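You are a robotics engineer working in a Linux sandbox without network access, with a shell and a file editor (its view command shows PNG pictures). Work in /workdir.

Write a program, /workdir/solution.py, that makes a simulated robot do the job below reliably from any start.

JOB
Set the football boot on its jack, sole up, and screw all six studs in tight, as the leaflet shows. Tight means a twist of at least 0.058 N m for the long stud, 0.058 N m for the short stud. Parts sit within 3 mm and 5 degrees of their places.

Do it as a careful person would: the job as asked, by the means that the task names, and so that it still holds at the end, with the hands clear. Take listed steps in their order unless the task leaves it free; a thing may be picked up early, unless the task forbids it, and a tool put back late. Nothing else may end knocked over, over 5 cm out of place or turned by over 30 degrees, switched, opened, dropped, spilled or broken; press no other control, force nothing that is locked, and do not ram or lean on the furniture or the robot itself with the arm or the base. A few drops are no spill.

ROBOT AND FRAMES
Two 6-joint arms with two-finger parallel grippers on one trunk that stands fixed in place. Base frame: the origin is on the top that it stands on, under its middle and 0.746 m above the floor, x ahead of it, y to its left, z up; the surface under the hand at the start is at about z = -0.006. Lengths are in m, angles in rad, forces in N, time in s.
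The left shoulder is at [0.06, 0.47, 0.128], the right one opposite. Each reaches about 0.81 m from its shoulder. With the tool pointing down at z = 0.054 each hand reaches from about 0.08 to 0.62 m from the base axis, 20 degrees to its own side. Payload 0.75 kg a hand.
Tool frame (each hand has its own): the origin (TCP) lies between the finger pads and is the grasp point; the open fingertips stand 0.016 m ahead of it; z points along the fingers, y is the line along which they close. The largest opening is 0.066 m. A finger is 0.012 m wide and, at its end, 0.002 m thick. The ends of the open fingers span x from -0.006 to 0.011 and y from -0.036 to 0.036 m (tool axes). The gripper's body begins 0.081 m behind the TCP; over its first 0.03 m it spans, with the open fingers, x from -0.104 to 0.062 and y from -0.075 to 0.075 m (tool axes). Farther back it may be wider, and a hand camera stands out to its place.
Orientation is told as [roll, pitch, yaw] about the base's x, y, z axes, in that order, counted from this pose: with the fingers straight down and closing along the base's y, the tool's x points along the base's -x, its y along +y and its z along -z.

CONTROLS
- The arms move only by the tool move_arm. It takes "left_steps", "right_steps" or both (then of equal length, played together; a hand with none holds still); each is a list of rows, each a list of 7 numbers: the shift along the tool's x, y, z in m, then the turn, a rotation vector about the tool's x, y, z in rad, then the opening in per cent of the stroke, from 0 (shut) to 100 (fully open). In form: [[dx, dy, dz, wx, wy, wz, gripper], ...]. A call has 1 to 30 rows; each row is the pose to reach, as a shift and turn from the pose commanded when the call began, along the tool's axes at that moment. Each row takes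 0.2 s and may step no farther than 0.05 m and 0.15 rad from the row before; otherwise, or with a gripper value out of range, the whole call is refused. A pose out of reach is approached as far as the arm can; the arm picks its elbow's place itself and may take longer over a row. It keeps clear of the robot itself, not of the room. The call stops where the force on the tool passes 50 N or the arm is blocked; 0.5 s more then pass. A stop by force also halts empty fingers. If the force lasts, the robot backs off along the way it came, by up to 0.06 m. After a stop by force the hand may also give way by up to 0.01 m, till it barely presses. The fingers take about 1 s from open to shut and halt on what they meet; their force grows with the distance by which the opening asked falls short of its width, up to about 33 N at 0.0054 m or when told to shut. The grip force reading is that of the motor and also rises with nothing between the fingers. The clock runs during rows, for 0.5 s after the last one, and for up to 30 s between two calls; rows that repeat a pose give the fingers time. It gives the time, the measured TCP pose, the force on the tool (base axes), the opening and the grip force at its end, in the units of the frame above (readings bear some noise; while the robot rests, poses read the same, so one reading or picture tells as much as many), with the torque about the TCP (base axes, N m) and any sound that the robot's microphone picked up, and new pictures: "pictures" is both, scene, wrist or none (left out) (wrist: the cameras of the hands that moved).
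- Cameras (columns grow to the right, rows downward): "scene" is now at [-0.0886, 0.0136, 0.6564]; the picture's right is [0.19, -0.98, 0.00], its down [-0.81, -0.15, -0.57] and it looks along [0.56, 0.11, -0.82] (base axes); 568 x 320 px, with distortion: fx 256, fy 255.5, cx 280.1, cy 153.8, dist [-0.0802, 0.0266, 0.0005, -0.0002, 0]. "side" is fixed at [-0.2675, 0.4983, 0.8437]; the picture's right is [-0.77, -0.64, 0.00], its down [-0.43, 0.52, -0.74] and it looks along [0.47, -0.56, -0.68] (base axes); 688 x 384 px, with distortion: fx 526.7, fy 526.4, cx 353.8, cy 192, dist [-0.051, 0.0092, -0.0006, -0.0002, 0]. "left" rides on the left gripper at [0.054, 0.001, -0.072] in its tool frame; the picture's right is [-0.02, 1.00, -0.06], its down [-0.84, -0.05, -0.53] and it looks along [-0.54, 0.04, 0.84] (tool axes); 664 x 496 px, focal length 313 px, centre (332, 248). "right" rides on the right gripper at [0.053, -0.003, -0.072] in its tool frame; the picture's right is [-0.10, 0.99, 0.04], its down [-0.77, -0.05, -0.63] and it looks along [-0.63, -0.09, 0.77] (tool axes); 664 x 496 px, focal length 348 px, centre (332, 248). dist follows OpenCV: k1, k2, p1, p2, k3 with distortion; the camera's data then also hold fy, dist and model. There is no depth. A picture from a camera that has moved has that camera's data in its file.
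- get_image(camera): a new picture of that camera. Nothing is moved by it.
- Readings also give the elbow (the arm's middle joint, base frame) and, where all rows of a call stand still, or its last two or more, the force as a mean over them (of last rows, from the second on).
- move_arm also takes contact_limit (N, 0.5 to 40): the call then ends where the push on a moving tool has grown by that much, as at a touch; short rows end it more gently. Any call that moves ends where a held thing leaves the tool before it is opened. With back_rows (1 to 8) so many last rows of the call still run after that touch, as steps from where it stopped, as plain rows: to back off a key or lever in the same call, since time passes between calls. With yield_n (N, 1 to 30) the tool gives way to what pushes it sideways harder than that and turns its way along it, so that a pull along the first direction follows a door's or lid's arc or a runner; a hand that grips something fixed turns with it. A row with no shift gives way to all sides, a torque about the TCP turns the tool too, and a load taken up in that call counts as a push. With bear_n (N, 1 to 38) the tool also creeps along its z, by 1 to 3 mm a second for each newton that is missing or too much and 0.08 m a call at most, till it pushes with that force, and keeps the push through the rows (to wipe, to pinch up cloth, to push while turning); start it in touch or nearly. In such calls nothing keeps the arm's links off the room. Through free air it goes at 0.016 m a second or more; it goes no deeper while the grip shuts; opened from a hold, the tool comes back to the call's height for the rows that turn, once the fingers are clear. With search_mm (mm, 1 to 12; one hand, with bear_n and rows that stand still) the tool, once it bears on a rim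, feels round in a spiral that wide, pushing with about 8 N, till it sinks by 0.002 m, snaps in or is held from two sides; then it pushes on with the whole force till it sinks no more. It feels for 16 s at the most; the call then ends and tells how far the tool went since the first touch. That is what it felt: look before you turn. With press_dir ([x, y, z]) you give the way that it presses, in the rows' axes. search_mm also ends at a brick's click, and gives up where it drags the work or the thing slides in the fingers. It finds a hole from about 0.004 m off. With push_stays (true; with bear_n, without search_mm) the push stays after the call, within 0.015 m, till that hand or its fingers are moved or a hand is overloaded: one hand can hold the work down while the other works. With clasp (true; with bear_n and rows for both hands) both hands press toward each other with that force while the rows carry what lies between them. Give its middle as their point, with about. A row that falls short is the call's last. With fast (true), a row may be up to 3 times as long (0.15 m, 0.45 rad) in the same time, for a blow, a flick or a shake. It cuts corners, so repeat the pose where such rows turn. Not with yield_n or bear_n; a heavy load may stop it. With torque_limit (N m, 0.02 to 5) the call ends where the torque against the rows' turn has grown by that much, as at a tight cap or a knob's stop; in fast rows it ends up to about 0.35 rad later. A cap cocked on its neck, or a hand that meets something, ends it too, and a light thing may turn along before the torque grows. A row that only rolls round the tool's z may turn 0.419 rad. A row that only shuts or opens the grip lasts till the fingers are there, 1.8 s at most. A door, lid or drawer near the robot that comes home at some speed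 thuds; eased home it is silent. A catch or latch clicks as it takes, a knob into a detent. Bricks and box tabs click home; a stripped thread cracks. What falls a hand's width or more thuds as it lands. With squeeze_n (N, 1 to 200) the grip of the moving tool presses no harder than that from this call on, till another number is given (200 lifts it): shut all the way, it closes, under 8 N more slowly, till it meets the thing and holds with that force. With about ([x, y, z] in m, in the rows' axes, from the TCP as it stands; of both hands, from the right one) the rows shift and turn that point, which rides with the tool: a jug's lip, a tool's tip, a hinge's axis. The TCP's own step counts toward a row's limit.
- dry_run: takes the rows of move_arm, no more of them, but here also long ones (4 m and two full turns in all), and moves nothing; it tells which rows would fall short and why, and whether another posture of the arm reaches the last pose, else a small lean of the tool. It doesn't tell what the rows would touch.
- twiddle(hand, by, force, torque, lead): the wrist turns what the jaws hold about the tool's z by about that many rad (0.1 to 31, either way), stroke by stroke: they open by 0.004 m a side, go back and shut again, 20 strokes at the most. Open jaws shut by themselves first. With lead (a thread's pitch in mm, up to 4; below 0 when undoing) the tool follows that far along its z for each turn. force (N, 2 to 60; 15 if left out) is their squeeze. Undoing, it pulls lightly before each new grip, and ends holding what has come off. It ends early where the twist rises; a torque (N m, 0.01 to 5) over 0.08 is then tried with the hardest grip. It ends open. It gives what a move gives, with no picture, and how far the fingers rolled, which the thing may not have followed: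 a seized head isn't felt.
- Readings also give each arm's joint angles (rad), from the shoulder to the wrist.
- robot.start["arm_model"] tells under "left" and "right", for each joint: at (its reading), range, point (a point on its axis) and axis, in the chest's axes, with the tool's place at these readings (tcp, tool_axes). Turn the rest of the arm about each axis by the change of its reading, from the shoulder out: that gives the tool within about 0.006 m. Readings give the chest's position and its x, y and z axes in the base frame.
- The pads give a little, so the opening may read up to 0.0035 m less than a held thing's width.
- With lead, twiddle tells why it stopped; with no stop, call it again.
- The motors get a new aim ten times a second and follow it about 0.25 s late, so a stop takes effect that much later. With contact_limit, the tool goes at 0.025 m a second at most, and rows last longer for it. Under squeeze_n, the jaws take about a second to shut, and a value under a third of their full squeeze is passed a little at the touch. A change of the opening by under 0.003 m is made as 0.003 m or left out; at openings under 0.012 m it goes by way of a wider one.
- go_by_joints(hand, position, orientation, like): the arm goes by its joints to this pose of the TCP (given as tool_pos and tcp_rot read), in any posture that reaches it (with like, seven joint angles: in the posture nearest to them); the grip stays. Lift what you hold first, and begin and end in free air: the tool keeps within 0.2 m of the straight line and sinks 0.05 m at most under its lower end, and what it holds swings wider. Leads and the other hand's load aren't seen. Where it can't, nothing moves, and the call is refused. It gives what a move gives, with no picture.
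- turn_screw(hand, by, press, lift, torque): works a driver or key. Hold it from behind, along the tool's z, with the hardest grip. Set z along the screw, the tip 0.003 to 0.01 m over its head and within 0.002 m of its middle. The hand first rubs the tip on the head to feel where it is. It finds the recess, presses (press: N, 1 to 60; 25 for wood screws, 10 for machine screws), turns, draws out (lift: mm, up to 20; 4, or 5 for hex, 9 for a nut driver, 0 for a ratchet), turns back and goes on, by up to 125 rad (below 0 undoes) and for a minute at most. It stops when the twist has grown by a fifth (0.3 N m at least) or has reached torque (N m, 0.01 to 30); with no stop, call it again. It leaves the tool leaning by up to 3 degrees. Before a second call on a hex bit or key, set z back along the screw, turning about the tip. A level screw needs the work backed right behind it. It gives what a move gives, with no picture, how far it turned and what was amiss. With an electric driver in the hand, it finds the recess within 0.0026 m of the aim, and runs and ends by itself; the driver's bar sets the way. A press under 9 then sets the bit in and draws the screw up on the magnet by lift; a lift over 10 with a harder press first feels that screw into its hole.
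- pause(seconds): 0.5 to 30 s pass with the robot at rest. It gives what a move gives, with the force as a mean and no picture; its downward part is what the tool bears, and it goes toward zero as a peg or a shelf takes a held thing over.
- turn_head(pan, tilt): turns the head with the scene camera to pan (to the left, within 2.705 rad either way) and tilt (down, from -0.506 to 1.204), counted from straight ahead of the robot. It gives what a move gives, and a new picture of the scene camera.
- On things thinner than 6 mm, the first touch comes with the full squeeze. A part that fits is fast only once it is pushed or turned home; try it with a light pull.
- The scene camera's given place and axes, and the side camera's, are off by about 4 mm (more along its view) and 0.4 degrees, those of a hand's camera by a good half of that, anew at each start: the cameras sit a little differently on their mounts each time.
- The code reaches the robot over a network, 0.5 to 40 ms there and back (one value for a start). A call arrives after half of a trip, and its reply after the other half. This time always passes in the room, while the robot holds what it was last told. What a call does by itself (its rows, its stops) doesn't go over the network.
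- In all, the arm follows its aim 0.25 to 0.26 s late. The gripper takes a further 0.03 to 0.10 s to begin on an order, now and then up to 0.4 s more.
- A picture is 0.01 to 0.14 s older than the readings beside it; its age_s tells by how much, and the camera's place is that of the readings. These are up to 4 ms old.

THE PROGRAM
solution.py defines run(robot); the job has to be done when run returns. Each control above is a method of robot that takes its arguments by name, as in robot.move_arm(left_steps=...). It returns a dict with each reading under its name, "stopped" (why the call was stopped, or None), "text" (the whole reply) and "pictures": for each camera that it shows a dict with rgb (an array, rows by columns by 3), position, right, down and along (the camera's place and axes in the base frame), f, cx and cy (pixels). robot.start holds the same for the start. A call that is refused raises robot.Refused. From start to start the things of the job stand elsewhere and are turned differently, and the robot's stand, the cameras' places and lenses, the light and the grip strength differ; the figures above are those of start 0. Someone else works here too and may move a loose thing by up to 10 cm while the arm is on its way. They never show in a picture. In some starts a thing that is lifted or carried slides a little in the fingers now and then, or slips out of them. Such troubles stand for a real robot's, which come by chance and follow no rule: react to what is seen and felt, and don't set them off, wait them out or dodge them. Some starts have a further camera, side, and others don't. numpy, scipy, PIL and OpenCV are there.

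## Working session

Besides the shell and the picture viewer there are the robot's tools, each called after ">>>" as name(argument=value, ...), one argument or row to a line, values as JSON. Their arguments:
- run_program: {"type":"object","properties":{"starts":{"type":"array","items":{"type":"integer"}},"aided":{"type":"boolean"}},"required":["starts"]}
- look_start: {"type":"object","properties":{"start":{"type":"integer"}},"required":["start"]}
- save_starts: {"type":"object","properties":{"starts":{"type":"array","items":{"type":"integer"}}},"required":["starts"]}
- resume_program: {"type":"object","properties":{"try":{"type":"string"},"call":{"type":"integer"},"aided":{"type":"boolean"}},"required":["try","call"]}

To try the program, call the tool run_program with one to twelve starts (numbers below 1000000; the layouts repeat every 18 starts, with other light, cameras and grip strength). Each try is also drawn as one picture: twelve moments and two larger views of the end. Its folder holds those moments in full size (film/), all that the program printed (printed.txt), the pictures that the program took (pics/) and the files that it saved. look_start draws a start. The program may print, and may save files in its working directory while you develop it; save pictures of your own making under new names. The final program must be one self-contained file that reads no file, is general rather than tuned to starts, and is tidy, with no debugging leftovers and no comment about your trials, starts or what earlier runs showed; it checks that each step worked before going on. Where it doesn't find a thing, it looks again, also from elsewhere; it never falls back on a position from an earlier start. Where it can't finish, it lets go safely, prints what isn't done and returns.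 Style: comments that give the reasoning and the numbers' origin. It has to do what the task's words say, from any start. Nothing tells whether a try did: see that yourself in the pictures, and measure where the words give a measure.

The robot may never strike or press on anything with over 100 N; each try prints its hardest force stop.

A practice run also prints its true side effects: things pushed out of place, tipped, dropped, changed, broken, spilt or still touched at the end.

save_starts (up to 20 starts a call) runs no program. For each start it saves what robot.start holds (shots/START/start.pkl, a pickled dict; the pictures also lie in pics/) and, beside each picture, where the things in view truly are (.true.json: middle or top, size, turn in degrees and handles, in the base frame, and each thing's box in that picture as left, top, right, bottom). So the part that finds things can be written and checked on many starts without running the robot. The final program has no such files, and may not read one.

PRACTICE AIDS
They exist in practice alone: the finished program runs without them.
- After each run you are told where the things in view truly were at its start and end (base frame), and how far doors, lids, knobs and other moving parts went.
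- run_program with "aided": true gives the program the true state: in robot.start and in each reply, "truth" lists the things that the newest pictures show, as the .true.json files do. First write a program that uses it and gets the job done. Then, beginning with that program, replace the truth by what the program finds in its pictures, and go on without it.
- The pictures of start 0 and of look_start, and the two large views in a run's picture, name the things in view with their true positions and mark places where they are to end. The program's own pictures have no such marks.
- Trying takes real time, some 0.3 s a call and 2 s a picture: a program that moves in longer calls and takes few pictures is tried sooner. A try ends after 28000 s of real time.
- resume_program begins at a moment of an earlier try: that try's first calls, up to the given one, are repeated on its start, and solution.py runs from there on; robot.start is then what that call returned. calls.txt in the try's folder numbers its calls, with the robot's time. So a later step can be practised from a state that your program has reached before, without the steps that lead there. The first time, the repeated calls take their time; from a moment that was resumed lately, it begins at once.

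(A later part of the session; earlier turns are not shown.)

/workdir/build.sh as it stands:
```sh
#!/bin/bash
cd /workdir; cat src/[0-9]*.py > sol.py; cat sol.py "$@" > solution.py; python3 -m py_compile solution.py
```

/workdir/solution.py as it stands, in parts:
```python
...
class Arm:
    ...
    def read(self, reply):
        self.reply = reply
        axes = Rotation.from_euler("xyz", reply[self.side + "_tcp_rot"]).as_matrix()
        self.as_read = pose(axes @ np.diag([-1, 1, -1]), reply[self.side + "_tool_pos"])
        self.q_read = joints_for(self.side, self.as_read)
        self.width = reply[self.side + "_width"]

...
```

```bash
cd /workdir && wc -l src/* && ./build.sh dev/dbg.py && python3 -c "import ast;ast.parse(open('solution.py').read());print('ok')"
```

```text
    24 src/00_head.py
   240 src/10_geometry.py
   294 src/20_arm.py
   199 src/30_view.py
   263 src/40_bench.py
   246 src/50_boot.py
   243 src/60_studs.py
   160 src/70_workshop.py
   310 src/80_mount.py
   316 src/84_fetch.py
   318 src/86_screw.py
    83 src/90_run.py
  2696 total
ok
```

```bash
cd /workdir && cat src/86_screw.py
```

```text
# ------------------------------------------------------- screwing a stud in

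TIGHT = 0.058               # N m, as the job asks
PITCH = 1.0                 # mm a turn
STROKE = 5 * math.pi / 3    # five flats, so that the fingers meet flats again after going back
SPINNING = 0.024            # the opening that clears the corners


def see_socket(shop, view, socket, more=()):
    """Follow the boot, which has some play on its jack; gives where the socket's mouth is."""
    hiding = Solids(shop.things(boot=False) + [stud.solid() for stud in more])
    boot, fit = track_sole(view, shop.boot, shop.bench.mm, hiding)
    note("socket", view.no, fit, (carry(boot, SOCKETS[socket] * shop.bench.mm) - carry(shop.boot, SOCKETS[socket] * shop.bench.mm)) * 1e3)
    if fit < 0.3:
        shop.seated = False
        raise Trouble("the sole is not to be seen where it should be")
    return boot, carry(boot, SOCKETS[socket] * shop.bench.mm)


def see_held_stud(stud, arm, view):
    """Follow a stud that slides or pivots midway between the fingers; gives its fit."""
    frame = view.tool @ arm.held
    sight = axes_from(frame[:3, 3] - view.eye, view.tool[:3, 1])
    shifts = [[0.4 * MM], [1.3 * MM], [1.5 * MM]] * sight.T
    turns = np.array([0.15 * frame[:3, 2], 0.08 * view.tool[:3, 1]])

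    def best_from(start, shifts, turns):
        return max((stud.refine(view, start @ pose(rot_z(spin)), shifts, turns)
                    for spin in (-0.26, 0, 0, 0.26, 0.52)), key=itemgetter(1))

    # A slide away from the camera shows only in its size, and a tilt hardly at all, as it is
    # seen nearly end on. So each has to earn its place.
    stud.frame, fit = best_from(frame, shifts[:2], turns[:1])
    slid, better = best_from(shift(4.5 * MM * sight[:, 2]) @ frame, shifts, turns[:1])
    note("in hand", view.no, fit, better, (slid - frame)[:3, 3] @ sight * 1e3, stud)
    if better > fit + 0.03 and (slid - frame)[:3, 3] @ sight[:, 2] > 2 * MM:
        stud.frame, fit = slid, better
    tilted, better = stud.refine(view, stud.frame, shifts[:2], turns)
    if better > fit + 0.03:
        stud.frame, fit = tilted, better
    note("  so", fit, better, (stud.frame - frame)[:3, 3] @ sight * 1e3, turn_of(inverse(frame) @ stud.frame))
    arm.hold(inverse(view.tool) @ stud.frame, stud.balls())
    return fit


def see_mouth(shop, arm, socket):
    """The socket's mouth and the line of sight to it, while the held stud may rock the boot."""
    view, stud = shop.picture(arm), shop.in_hand
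    see_held_stud(stud, arm, view)
    boot, middle = see_socket(shop, view, socket, [stud])[0], SOCKETS[socket] * stud.mm
    points, ways = seen_edges(view, boot, stud.mm, Solids(shop.things(boot=False) + [stud.solid()]))
    spread = [1.5 * MM] * 3 + [0.025] * 3
    mouth = max((close_in(view, start @ shift(middle), (points - middle, ways), np.zeros(6), spread)
                 for start in [boot, shop.boot] * 3), key=itemgetter(1))[0][:3, 3]
    return mouth, unit(mouth - view.eye)


def is_caught(shop, arm, socket):
    """Push the stud toward the toe, where pin and cradle hold the boot back. It is loose only
    if it gives way lightly and is seen to leave the socket behind.

    Only what shows across the line of sight counts, as depth is seen ten times less well.
    """
    stud, pressing, tool, way = shop.in_hand, arm.command, arm.tool, shop.boot[:3, 0]
    mouth, sight = see_mouth(shop, arm, socket)
    miss, before = mouth - carry(stud.frame, TIP * stud.mm * UP), mouth - stud.place
    note("caught?", miss @ axes_from(sight, UP) * 1e3, miss * 1e3, sight, arm)
    # Sliding reads up to 12 N, friction included, and from 15 N on the heel is levered up.
    # Only a tip that looks off its socket is worth a harder push.
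    limit = 12 + 2 * min(4, length(np.cross(miss, sight)) / MM)
    for push in np.arange(4, 9, 1.5) * MM:
        arm.line(shift(push * way + MM * UP) @ tool, 0.002, free=False)
        pushed, resisted = (arm.tool - tool)[:3] @ arm.held[:, 3] @ way, arm.force(way) > limit
        note("   push", push * 1e3, pushed * 1e3, (arm.tool - tool)[:3, 3] @ shop.boot[:3, :3] * 1e3, arm)
        if resisted or pushed > 5.5 * MM:
            break
    if resisted or pushed < 4.5 * MM or length(
            np.cross(see_mouth(shop, arm, socket)[0] - stud.place - before, sight)) < 3.5 * MM:
        arm.send([pressing] * 2)
        return True
    note("LOOSE", socket)
    if miss[2] < -2 * MM:
        # The tip was bearing on the boss, so it lies farther along the line of sight than thought.
        arm.hold(shift(sight @ tool[:3, :3] * miss[2] / sight[2]) @ arm.held, stud.balls())
    return False


def start_stud(shop, arm, socket):
    """Stand the held stud in a socket, turn it till the thread has caught it, and let go."""
    stud, solids = shop.in_hand, Solids(shop.things())
    # The socket's lead-in takes a tip that is a millimetre or two off; later tries go round.
    for aside in np.vstack([np.zeros((2, 3)), ring(1.5 * MM, 0, 3)]):
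        cost, spin = best_spin(shop, arm, socket, inverse(arm.held), solids)
        if cost == math.inf:        # the room that was planned is there to be used up
            cost, spin = best_spin(shop, arm, socket, inverse(arm.held), solids, 0.05)
        if cost == math.inf:
            break
        arm.travel(peeking(arm.placing(stud_in(shop, socket, spin))))
        view = shop.picture(arm)
        if see_held_stud(stud, arm, view) < 0.28:       # it fits by 0.33 to 0.5 where it belongs
            raise Trouble(f"the {stud.kind} stud sits badly in the fingers")
        shop.boot, mouth = see_socket(shop, view, socket, [stud])
        spin = min(spin + np.arange(-1, 1, 0.05), key=lambda spin: length(
            turn_of(inverse(stud.frame) @ stud_in(shop, socket, spin))))
        tool = shift(aside) @ arm.placing(stud_in(shop, socket, spin))
        tip = carry(arm.held, TIP * stud.mm * UP)
        arm.line(raised(tool, 0.016), 0.008)
        arm.line(raised(tool, 0.007), 0.003)
        miss = arm.settle(raised(tool, 0.004), tip, 0.6 * MM, MM)
        # Straight down from the pose that was reached, so that no joint has to turn back. The
        # mouth's height is known to 2 mm; the soft arm turns the rest into a few newtons.
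        down = raised(arm.tool, miss[2] - 0.009)
        turned = pose(rot_z(-CATCH), mouth) @ shift(-mouth) @ down
        caught = True       # in doubt, let go: a caught stud would lift the boot off its jack
        try:
            arm.line(down, 0.0015, free=False)
            note("down", miss * 1e3, (carry(arm.tool, tip) - mouth) * 1e3, arm)
            arm.through(straight(down, turned, 1, 0.04), free=False)
            caught = is_caught(shop, arm, socket)
        finally:
            if caught:
                stud.frame, stud.socket = stud_in(shop, socket, spin - CATCH), socket
                shop.studs.append(stud)
                shop.in_hand = None
                arm.grip(ASTRIDE)
                arm.line(raised(backed(arm.tool, 0.01), 0.02), 0.006)
        if caught:
            return
        # Straight up: turning back down here could let the thread take after all.
        arm.line(raised(arm.tool, HOVER), 0.006, free=False)
    raise Trouble(f"the thread does not catch the {stud.kind} stud")


def at_roll(arm, tool, angle):
    """The same tool pose, but with the last joint at this angle."""
    return tool @ pose(rot_z(angle - joints_for(arm.side, tool)[5]))


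def over(stud, height):
    """The tool along a standing stud with its fingertips at this height over the stud's middle."""
    return stud.frame @ pose(np.diag([1.0, -1, -1]), (height + 0.016) * UP)


def turning_arm(shop, stud):
    solids, balls = Solids(shop.furniture()), padded(hand_balls(SPINNING), 0.05)
    choice = cheapest((arm.effort([at_roll(arm, over(stud, height), angle) for height in (0, 0.02)
                                   for angle in np.linspace(-2.3, 2.3, 7)], solids, balls)
                       + length(arm.tool[:3, 3] - stud.place), arm) for arm in shop.arms)
    if choice is None:
        raise Trouble("neither hand has room to turn over a stud")
    choice[0].other.park()
    return choice[0]


def from_both_sides(shop, stud, arm):
    first = 0.6 if arm.q[5] > -1 else -2.4
    arm.travel(at_roll(arm, over(stud, DOME[stud.kind][1] * stud.mm + 0.008), first), OPEN)
    view = shop.picture(arm)
    arm.roll(-3 if first > 0 else 3)
    return view, shop.picture(arm)


def see_standing_stud(shop, stud, views):
    """Measure the stud in two opposite views; gives the gap that is left under its flange."""
    boots, mouths = zip(*(see_socket(shop, view, stud.socket) for view in views))
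    mouth = np.mean(mouths, 0)
    shop.boot = shift(mouth - mouths[1]) @ boots[1]
    for view, seen in zip(views, mouths):       # so that the cameras' errors cancel
        view.camera = shift(mouth - seen) @ view.camera
    insert = shop.boot @ shift(SOCKETS[stud.socket] * stud.mm)
    # An empty insert's rim fits by 0.8; with a stud over it, by 0.3 at the most.
    if find_shape(views[0], insert, outline(ring(INSERT * stud.mm), 0.6 * MM), 2)[1] > 0.55:
        shop.studs.remove(stud)
        raise Trouble(f"the {stud.kind} stud has fallen out of its socket")
    trials = []
    for spin, sunk in itertools.product(np.radians(np.arange(0, 60, 10)), np.arange(-1, 7, 1.5) * MM):
        frame = raised(stud_in(shop, stud.socket, spin), -sunk)
        trials.append((sum(stud.scorer(view, frame, MM)(frame[None])[0] for view in views), frame))
    fits = max(([stud.refine(view, frame, 0.6 * MM * LEVEL, 0.08 * UP[None]) for view in views]
                for _, frame in sorted(trials, key=itemgetter(0))[-3:]),
               key=lambda pair: pair[0][1] + pair[1][1])
    stud.frame = pose(between(fits[0][0], fits[1][0], 0.5)[:3, :3],
                      crossing(views, [frame[:3, 3] for frame, _ in fits]))
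    gap = stud.place[2] + FOOT * stud.mm - mouth[2]
    note("standing", views[0].no, fits[0][1], fits[1][1], (stud.place - mouth) * 1e3, "gap", gap * 1e3, turn_of(inverse(fits[0][0]) @ fits[1][0])[2], stud)
    # Orange fits by 0.6 in each view; silver mirrors the white sole and may reach only half that.
    if fits[0][1] + fits[1][1] < (0.75 if stud.kind == "short" else 0.43):
        shop.lose(stud)
        raise Trouble(f"the {stud.kind} stud does not stand in its socket")
    return gap


def check_hold(arm):
    # The hexagon reads 13 to 16.5 mm between the pads, the boss under it 17.4 and more.
    if arm.reply["stopped"] or not 0.012 < arm.width < 0.0172:
        raise Trouble("the fingers have no hold on the standing stud")


def regrip(arm, tool, squeeze):
    """Open, roll back by whole flats, make good the arm's drift and shut again."""
    if not arm.opening:
        arm.grip(SPINNING)
        arm.roll(-math.floor((arm.q[5] + STROKE / 2 + 0.1) / (math.pi / 3)) * math.pi / 3)
    arm.settle(at_roll(arm, tool, arm.q[5]), 0.012 * UP, 1.2 * MM, MM, 3)
    arm.grip(0, squeeze)
    note("regrip", (arm.tool - tool)[:3, 3] * 1e3, arm)
    check_hold(arm)


def turn_stud(stud, arm, by):
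    """Turn it on by this angle; gives the twist that is read at the end."""
    stud.turns += by / (2 * math.pi)
    arm.roll(by)
    check_hold(arm)
    return arm.twist()


def run_down(stud, arm, tool, goal):
    """Spin a stud in by whole strokes, with a light grip, till it has made so many turns."""
    while stud.turns < goal - 0.1:
        regrip(arm, tool, 10)
        turn_stud(stud, arm, min(2 * math.pi * (goal - stud.turns), STROKE / 2 - arm.q[5]))


def pull_tight(stud, arm, tool):
    """Turn in small steps till the stud has stopped and holds the twist that is asked.

    The twist counts from that of the free steps, which is the joint's friction. Fingertips that
    rub on the boss add up to 0.18 N m more. But only a stud that has stopped prises the fingers
    apart, which takes 0.14 N m at the least: 20 N on corners that are 7 mm off line.
    """
    rubs = 0
    for _ in range(8):
        regrip(arm, raised(tool, MM if rubs == 8 else 0), 20)
        narrowest, stiff, rubs = arm.width, False, 0
        # The seat is met at once. A twist that stays up for half a radian is rubbing, which
        # could pass for the seat, so the fingers go on from higher up.
        while arm.q[5] < STROKE / 2 - 0.2 and rubs < 8:
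            friction = np.median(arm.free_twists)
            # Half a radian past the stop, the fingers would walk off the hexagon.
            twist = turn_stud(stud, arm, 0.06 if stiff else 0.2) - friction
            note("  step", int(stiff), "%.1f %.2f" % (arm.width * 1e3, arm.twist()))
            narrowest = min(narrowest, arm.width)
            needed = TIGHT if arm.width > narrowest + 0.45 * MM else TIGHT + 0.18
            if twist > needed:
                # One reading is good to 0.025 N m only.
                twist = np.mean([turn_stud(stud, arm, 0.01) for _ in range(3)]) - friction
                note("  readings", twist, needed, friction, stud.turns)
                if twist > needed + 0.03:
                    return
            stiff = twist > 0.08 or needed == TIGHT
            rubs += stiff and needed > TIGHT
            arm.free_twists += [] if stiff else [twist + friction]
    raise Trouble(f"a {stud.kind} stud turns without getting tight")


def tighten(shop, stud):
    arm = turning_arm(shop, stud)
    gap = see_standing_stud(shop, stud, from_both_sides(shop, stud, arm))
    # The fingertips stay 3 mm over the boss, and the hexagon sinks between them.
    tool = over(stud, FOOT * stud.mm - gap + 3 * MM)
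    roll = (joints_for(arm.side, tool)[5] + STROKE / 2) % (math.pi / 3) - STROKE / 2
    tool = at_roll(arm, tool, roll)
    arm.opening = SPINNING
    arm.roll(roll - arm.q[5])
    arm.settle(raised(tool, gap + 0.02), 0.012 * UP, along=4 * MM)
    arm.line(raised(tool, 0.002), 0.005)
    # Whole strokes must end short of the seat. The gap may read a millimetre too wide, but all
    # studs of a set take the same number of turns, to within a third of one.
    usual = min((other.turns - 0.5 for other in shop.studs if other.tight), default=math.inf)
    first_go = not stud.turns
    try:
        run_down(stud, arm, tool, min(usual, stud.turns + gap / stud.mm / PITCH
                                      - (0.6 if usual < math.inf else 1.5)))
        pull_tight(stud, arm, tool)
    finally:
        arm.grip(ASTRIDE)
        arm.line(raised(arm.tool, HOVER), 0.006)
    gap = see_standing_stud(shop, stud, from_both_sides(shop, stud, arm))
    if gap > 1.6 * MM and stud.turns < usual:
        raise Trouble(f"a {stud.kind} stud binds {gap / MM:.1f} mm above its seat")
    if first_go and stud.turns < usual + 0.3 < math.inf:        # worth a second pull
        raise Trouble(f"a {stud.kind} stud stops sooner than the others")
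    stud.tight = True
    note("TIGHT", stud.kind, stud.socket, stud.turns)


def fetch_stud(shop, kind):
    """Stand one more stud of this kind in its socket, or at least bring one nearer to that."""
    loose = [stud for stud in shop.studs if stud.kind == kind and stud.socket is None]
    empty = [socket for socket, wanted in enumerate(KINDS)
             if wanted == kind and all(stud.socket != socket for stud in shop.studs)]
    plan = cheapest(plan for stud in loose if count_near(stud.place, shop.misses) % 4 < 2
                    for plan in direct_plans(shop, stud, empty))
    if plan:
        stud, arm, grip, socket = plan
        note("plan", arm.side, socket, "slant", math.degrees(math.acos(-grip[2, 2])))
        pick_stud(shop, stud, arm, grip)
        start_stud(shop, arm, socket)
    elif not any(move_stud(shop, stud) for stud in loose):
        for stud in loose:      # what seems out of all reach may have been seen wrongly
            shop.lose(stud)
        find_missing(shop)


def fit_stud(shop, kind):
    """Get one more stud of this kind in tight, going on from wherever it is."""
    if not shop.seated:
        mount_boot(shop)
    for _ in range(4):          # enough to find one, move it, start it and tighten it
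        for stud in shop.studs:
            if stud.socket is not None and not stud.tight:
                checkpoint(shop, "started")
                return tighten(shop, stud)
        fetch_stud(shop, kind)
    raise Trouble(f"no {kind} stud lies within reach")
```

```bash
cd /workdir && cat src/90_run.py && cat dev/tr.sh && cat dev/dbg.py && cat dev/final.py
```

```text
# ------------------------------------------------------------------ the job

def clear_jack(shop):
    """Lay out the studs that the boot would cover, or that lie awkwardly."""
    find_missing(shop)
    settled = []
    for _ in range(20):
        stud = next((stud for stud in shop.studs if stud not in settled), None)
        if stud is None:
            break
        if is_handy(shop, stud) or not move_stud(shop, stud):
            settled.append(stud)
    # One that a second search does not turn up may be hidden by the boot itself.
    if len(shop.studs) < len(KINDS) and not shop.setbacks:
        raise Trouble("a stud is not to be seen")


def take_stock(shop):
    """After a mishap: fingers that meet have lost their load; a stud still held is laid down."""
    for arm in shop.arms:
        if not arm.opening and arm.grip(0) < 0.003:
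            arm.grip(ASTRIDE)
            shop.in_hand = None
        if shop.in_hand and arm.held is not None:
            lay_down(shop, arm)


def keep_trying(shop, step, *arguments, tries=8):
    for count in range(tries):
        shop.setbacks = count
        try:
            take_stock(shop)
            return step(shop, *arguments)
        except (Trouble, shop.robot.Refused) as trouble:
            note("TROUBLE", trouble)
            reason = trouble
    raise Trouble(reason)


def work(shop):
    if not shop.seated:
        keep_trying(shop, clear_jack)
        checkpoint(shop, "cleared")
        keep_trying(shop, mount_boot, tries=12)
    for kind in KINDS[sum(stud.tight for stud in shop.studs):]:
        checkpoint(shop, "next stud")
        keep_trying(shop, fit_stud, kind)
    keep_trying(shop, square_boot)


def withdraw(shop, arm):
    """Set down on the table what the hand may still hold, and take it out of the way."""
    if arm.held is not None:
        solids, balls = Solids(shop.things()), np.vstack([hand_balls(OPEN), arm.load])
        height = shop.bench.table + np.max(balls[:, 2] + balls[:, 3]) + MM
        rows = grid(np.arange(0.1, 0.45, 0.04), np.arange(-0.5, 0.5, 0.04), range(6)).reshape(-1, 3)
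        choice = cheapest((length(tool - arm.tool) + arm.effort([tool, raised(tool, 0.05)], solids, balls),
                           tool) for tool in flat_poses(rows, height) @ pose(rot_y(math.pi)))
        if choice is None:
            raise Trouble("there is no free place on the table")
        arm.travel(raised(choice[0], 0.05))
        arm.line(choice[0], 0.005, free=False)
        arm.grip(OPEN)
        arm.line(raised(arm.tool, 0.08))
    arm.park()


def run(robot):
    shop = Workshop(robot)
    try:
        survey(shop, keep_trying(shop, Workshop.get_bearings, tries=3))
        checkpoint(shop, "surveyed")
        work(shop)
        print("Done: the boot sits on its jack and all six studs are tight.")
    except Trouble as trouble:
        print(f"Not done, because {trouble}: the boot is {'' if shop.seated else 'not '}on its jack, "
              f"and {len(KINDS) - sum(stud.tight for stud in shop.studs)} studs are not tight.")
    shop.in_hand = None     # it need no longer be laid where it is easy to fetch
    for arm in sorted(shop.arms, key=lambda arm: arm.held is not None):
        try:
            keep_trying(shop, withdraw, arm, tries=3)
        except Trouble as trouble:
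            print(f"The {arm.side} hand is not clear, because {trouble}.")
grep -E "TROUBLE|Traceback|Error" /workdir/runs/$1_*/log.txt | sed 's/.*_start//; s/.log.txt//' | cut -c1-120
grep -c LOOSE /workdir/runs/$1_*/log.txt | cut -d: -f2 | tr "\n" " "; echo
grep -c searched /workdir/runs/$1_*/log.txt | sed 's/.*_start//; s/.log.txt//' | tr '\n' ' '

# ---- development only
import pickle, time, traceback, sys
np.set_printoptions(precision=2,suppress=True,linewidth=200)
_LOG=open('log.txt','w'); _T0=time.time(); _PICS=[]; _N=[0]; TRUTH=[None]
def say(*a): print('%4d %4.0f'%(_N[0],time.time()-_T0),*a,file=_LOG,flush=True)
class Spy:
    def __init__(s,r): s.r=r; s.start=r.start; s.Refused=r.Refused; TRUTH[0]=r.start.get('truth')
    def __getattr__(s,n):
        def f(**k):
            r=getattr(s.r,n)(**k); _N[0]+=1
            if r.get('truth'): TRUTH[0]=r['truth']
            ex=[l for l in r['text'].split('\n') if not l.startswith(('left_','right_','chest','head','time','truth','taken','pictures','scene','left:','right:','stops so far')) and 'joints allow' not in l]
            if ex and n!='get_image': say('   !',n,[e[:110] for e in ex],*[(h,r[h+'_tool_pos'],r[h+'_joint angles']) for h in ('left','right') if h+'_steps' in k and 'bear_n' not in k])
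            return r
        return f
_vi=View.__init__
def _vinit(s,picture,arm=None):
    _vi(s,picture,arm); s.no=len(_PICS); cv2.imwrite('v%03d.png'%s.no,s.rgb[...,::-1])
    _PICS.append(dict(pic={k:v for k,v in picture.items() if k!='rgb'},side=arm and arm.side,reply=arm and {k:v for k,v in arm.reply.items() if k not in('pictures','truth')},errors=arm and arm.errors.copy(),truth=TRUTH[0],call=_N[0],boot=_W[0].__dict__.get('boot') if _W else None,held=arm and arm.held,studs=[dict(x.__dict__) for x in _W[0].__dict__.get('studs',[])] if _W else []))
View.__init__=_vinit
def near(p,name=''):
    if not TRUTH[0]: return None
    t=min([t for t in TRUTH[0] if name in t['name']] or TRUTH[0],key=lambda t:length(np.array(t['centre'])-p)); return t['name'][:5],t['centre'],t['yaw'],t['tilt']
def dump(w,name='state.pkl'):
    pickle.dump(dict(pics=_PICS,errors=[a.errors for a in w.arms],numbers=w.bench.numbers,guess=w.bench.guess,leaflet=w.bench.leaflet,boot=w.boot,brackets=[w.brackets[a] for a in w.arms],
        sight={v.no:s for v,s in w.bench.sightings.items()},offs=[w.bench.camera_offsets[a] for a in w.arms],studs=[dict(s.__dict__) for s in w.studs]),open(name,'wb'))
import copy,io,shutil,os
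class _P(pickle.Pickler):
    def persistent_id(s,o):
        if isinstance(o,Spy): return 'robot'
        if isinstance(o,type) and o.__name__ in globals() and globals()[o.__name__] is o and o.__module__==View.__module__: return 'class '+o.__name__
def save(w,tag=''):
    """checkpoint of the whole Workshop, to resume from this call"""
    keep=w.bench.sightings; w.bench.sightings={}
    with open('cp%d.pkl'%_N[0],'wb') as f: _P(f).dump(w)
    w.bench.sightings=keep; say('checkpoint',_N[0],tag); dump(w)
def restore(robot,run,call):
    spy=Spy(robot)
    class U(pickle.Unpickler):
        def persistent_load(s,i): return spy if i=='robot' else globals()[i[6:]]
    w=U(open('/workdir/runs/%s/cp%d.pkl'%(run,call),'rb')).load(); _N[0]=call; _W.append(w)
    for a in w.arms:
        old=a.q_read; a.read(robot.start); say('restored',a.side,(a.q_read-old)*1e3)
    return w
def told(a): r=a.reply; s=a.side; return 'w%.1f g%.0f F%s T%s %s'%(a.width*1e3,r[s+'_grip_force'],np.round(r[s+'_wrist_force'],1),np.round(r[s+'_wrist_torque'],2),r['stopped'] or '')
def tboot():
    t=[t for t in TRUTH[0] or [] if 'boot' in t['name']]; return t and (t[0]['centre'],t[0]['yaw'],t[0]['tilt'])
def _fmt(a):
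    if isinstance(a,(float,np.floating)): return '%.3f'%a
    if isinstance(a,Stud): return 'est y%d t%d | truth %s'%(np.degrees(heading(a.frame[:3,2] if a.frame[2,2]<.95 else a.frame[:3,0])),np.degrees(math.acos(np.clip(a.frame[2,2],-1,1))),near(a.place))
    if isinstance(a,Arm): return told(a)+' sag'+str(np.round(a.sag*1e3))
    return a
def note(*a):
    say(*map(_fmt,a))
    if _PICS: _PICS[-1].setdefault('note',[]).append([dict(x.__dict__) if isinstance(x,Stud) else x for x in a if not isinstance(x,(Arm,Exception))])
def checkpoint(w,tag): save(w,tag)
_W=[]; _wi=Workshop.__init__
def _winit(s,r): _W.append(s); _wi(s,r)
Workshop.__init__=_winit
_run=run
def run(robot):
    try: _run(Spy(robot))
    except Exception: say(traceback.format_exc()); print(traceback.format_exc()[-300:])
    dump(_W[0])
"""Build the final solution.py: src without the dev-only lines; report unused names."""
import ast,glob,re
s=''.join(open(f).read() for f in sorted(glob.glob('/workdir/src/[0-9]*.py')))
s=''.join(l for l in s.splitlines(True) if not re.match(r'\s*(note|checkpoint)\(',l)).rstrip()+'\n'
tree=ast.parse(s); open('/workdir/solution.py','w').write(s)
loads={n.id for n in ast.walk(tree) if isinstance(n,ast.Name) and isinstance(n.ctx,ast.Load)}|{n.attr for n in ast.walk(tree) if isinstance(n,ast.Attribute) and isinstance(n.ctx,ast.Load)}
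for f in ast.walk(tree):
    if isinstance(f,(ast.FunctionDef,ast.ClassDef)) and f.name not in loads and f.name not in('run','__init__'): print('unused def',f.name)
    if isinstance(f,ast.Attribute) and isinstance(f.ctx,ast.Store) and f.attr not in loads: print('unused attr',f.attr)
    if isinstance(f,ast.alias) and (f.asname or f.name) not in loads: print('unused import',f.name)
    if isinstance(f,ast.FunctionDef):
        names=[n for n in ast.walk(f) if isinstance(n,ast.Name)]; used={n.id for n in names if isinstance(n.ctx,ast.Load)}
        for x in ({n.id for n in names}|{a.arg for a in f.args.args})-used-{'_'}: print('unused local',f.name,x)
for n in tree.body:
    if isinstance(n,ast.Assign):
        for x in ast.walk(n.targets[0]):
            if isinstance(x,ast.Name) and x.id not in loads: print('unused global',x.id)
print('lines',s.count('\n'),'longest',max(map(len,s.splitlines())),'.no' in re.findall(r'\.no\b',s),re.findall(r'truth|open\(|tboot',s))
```

```bash
cd /workdir && ./build.sh dev/dbg.py && wc -l solution.py
```

```text
2761 solution.py
```

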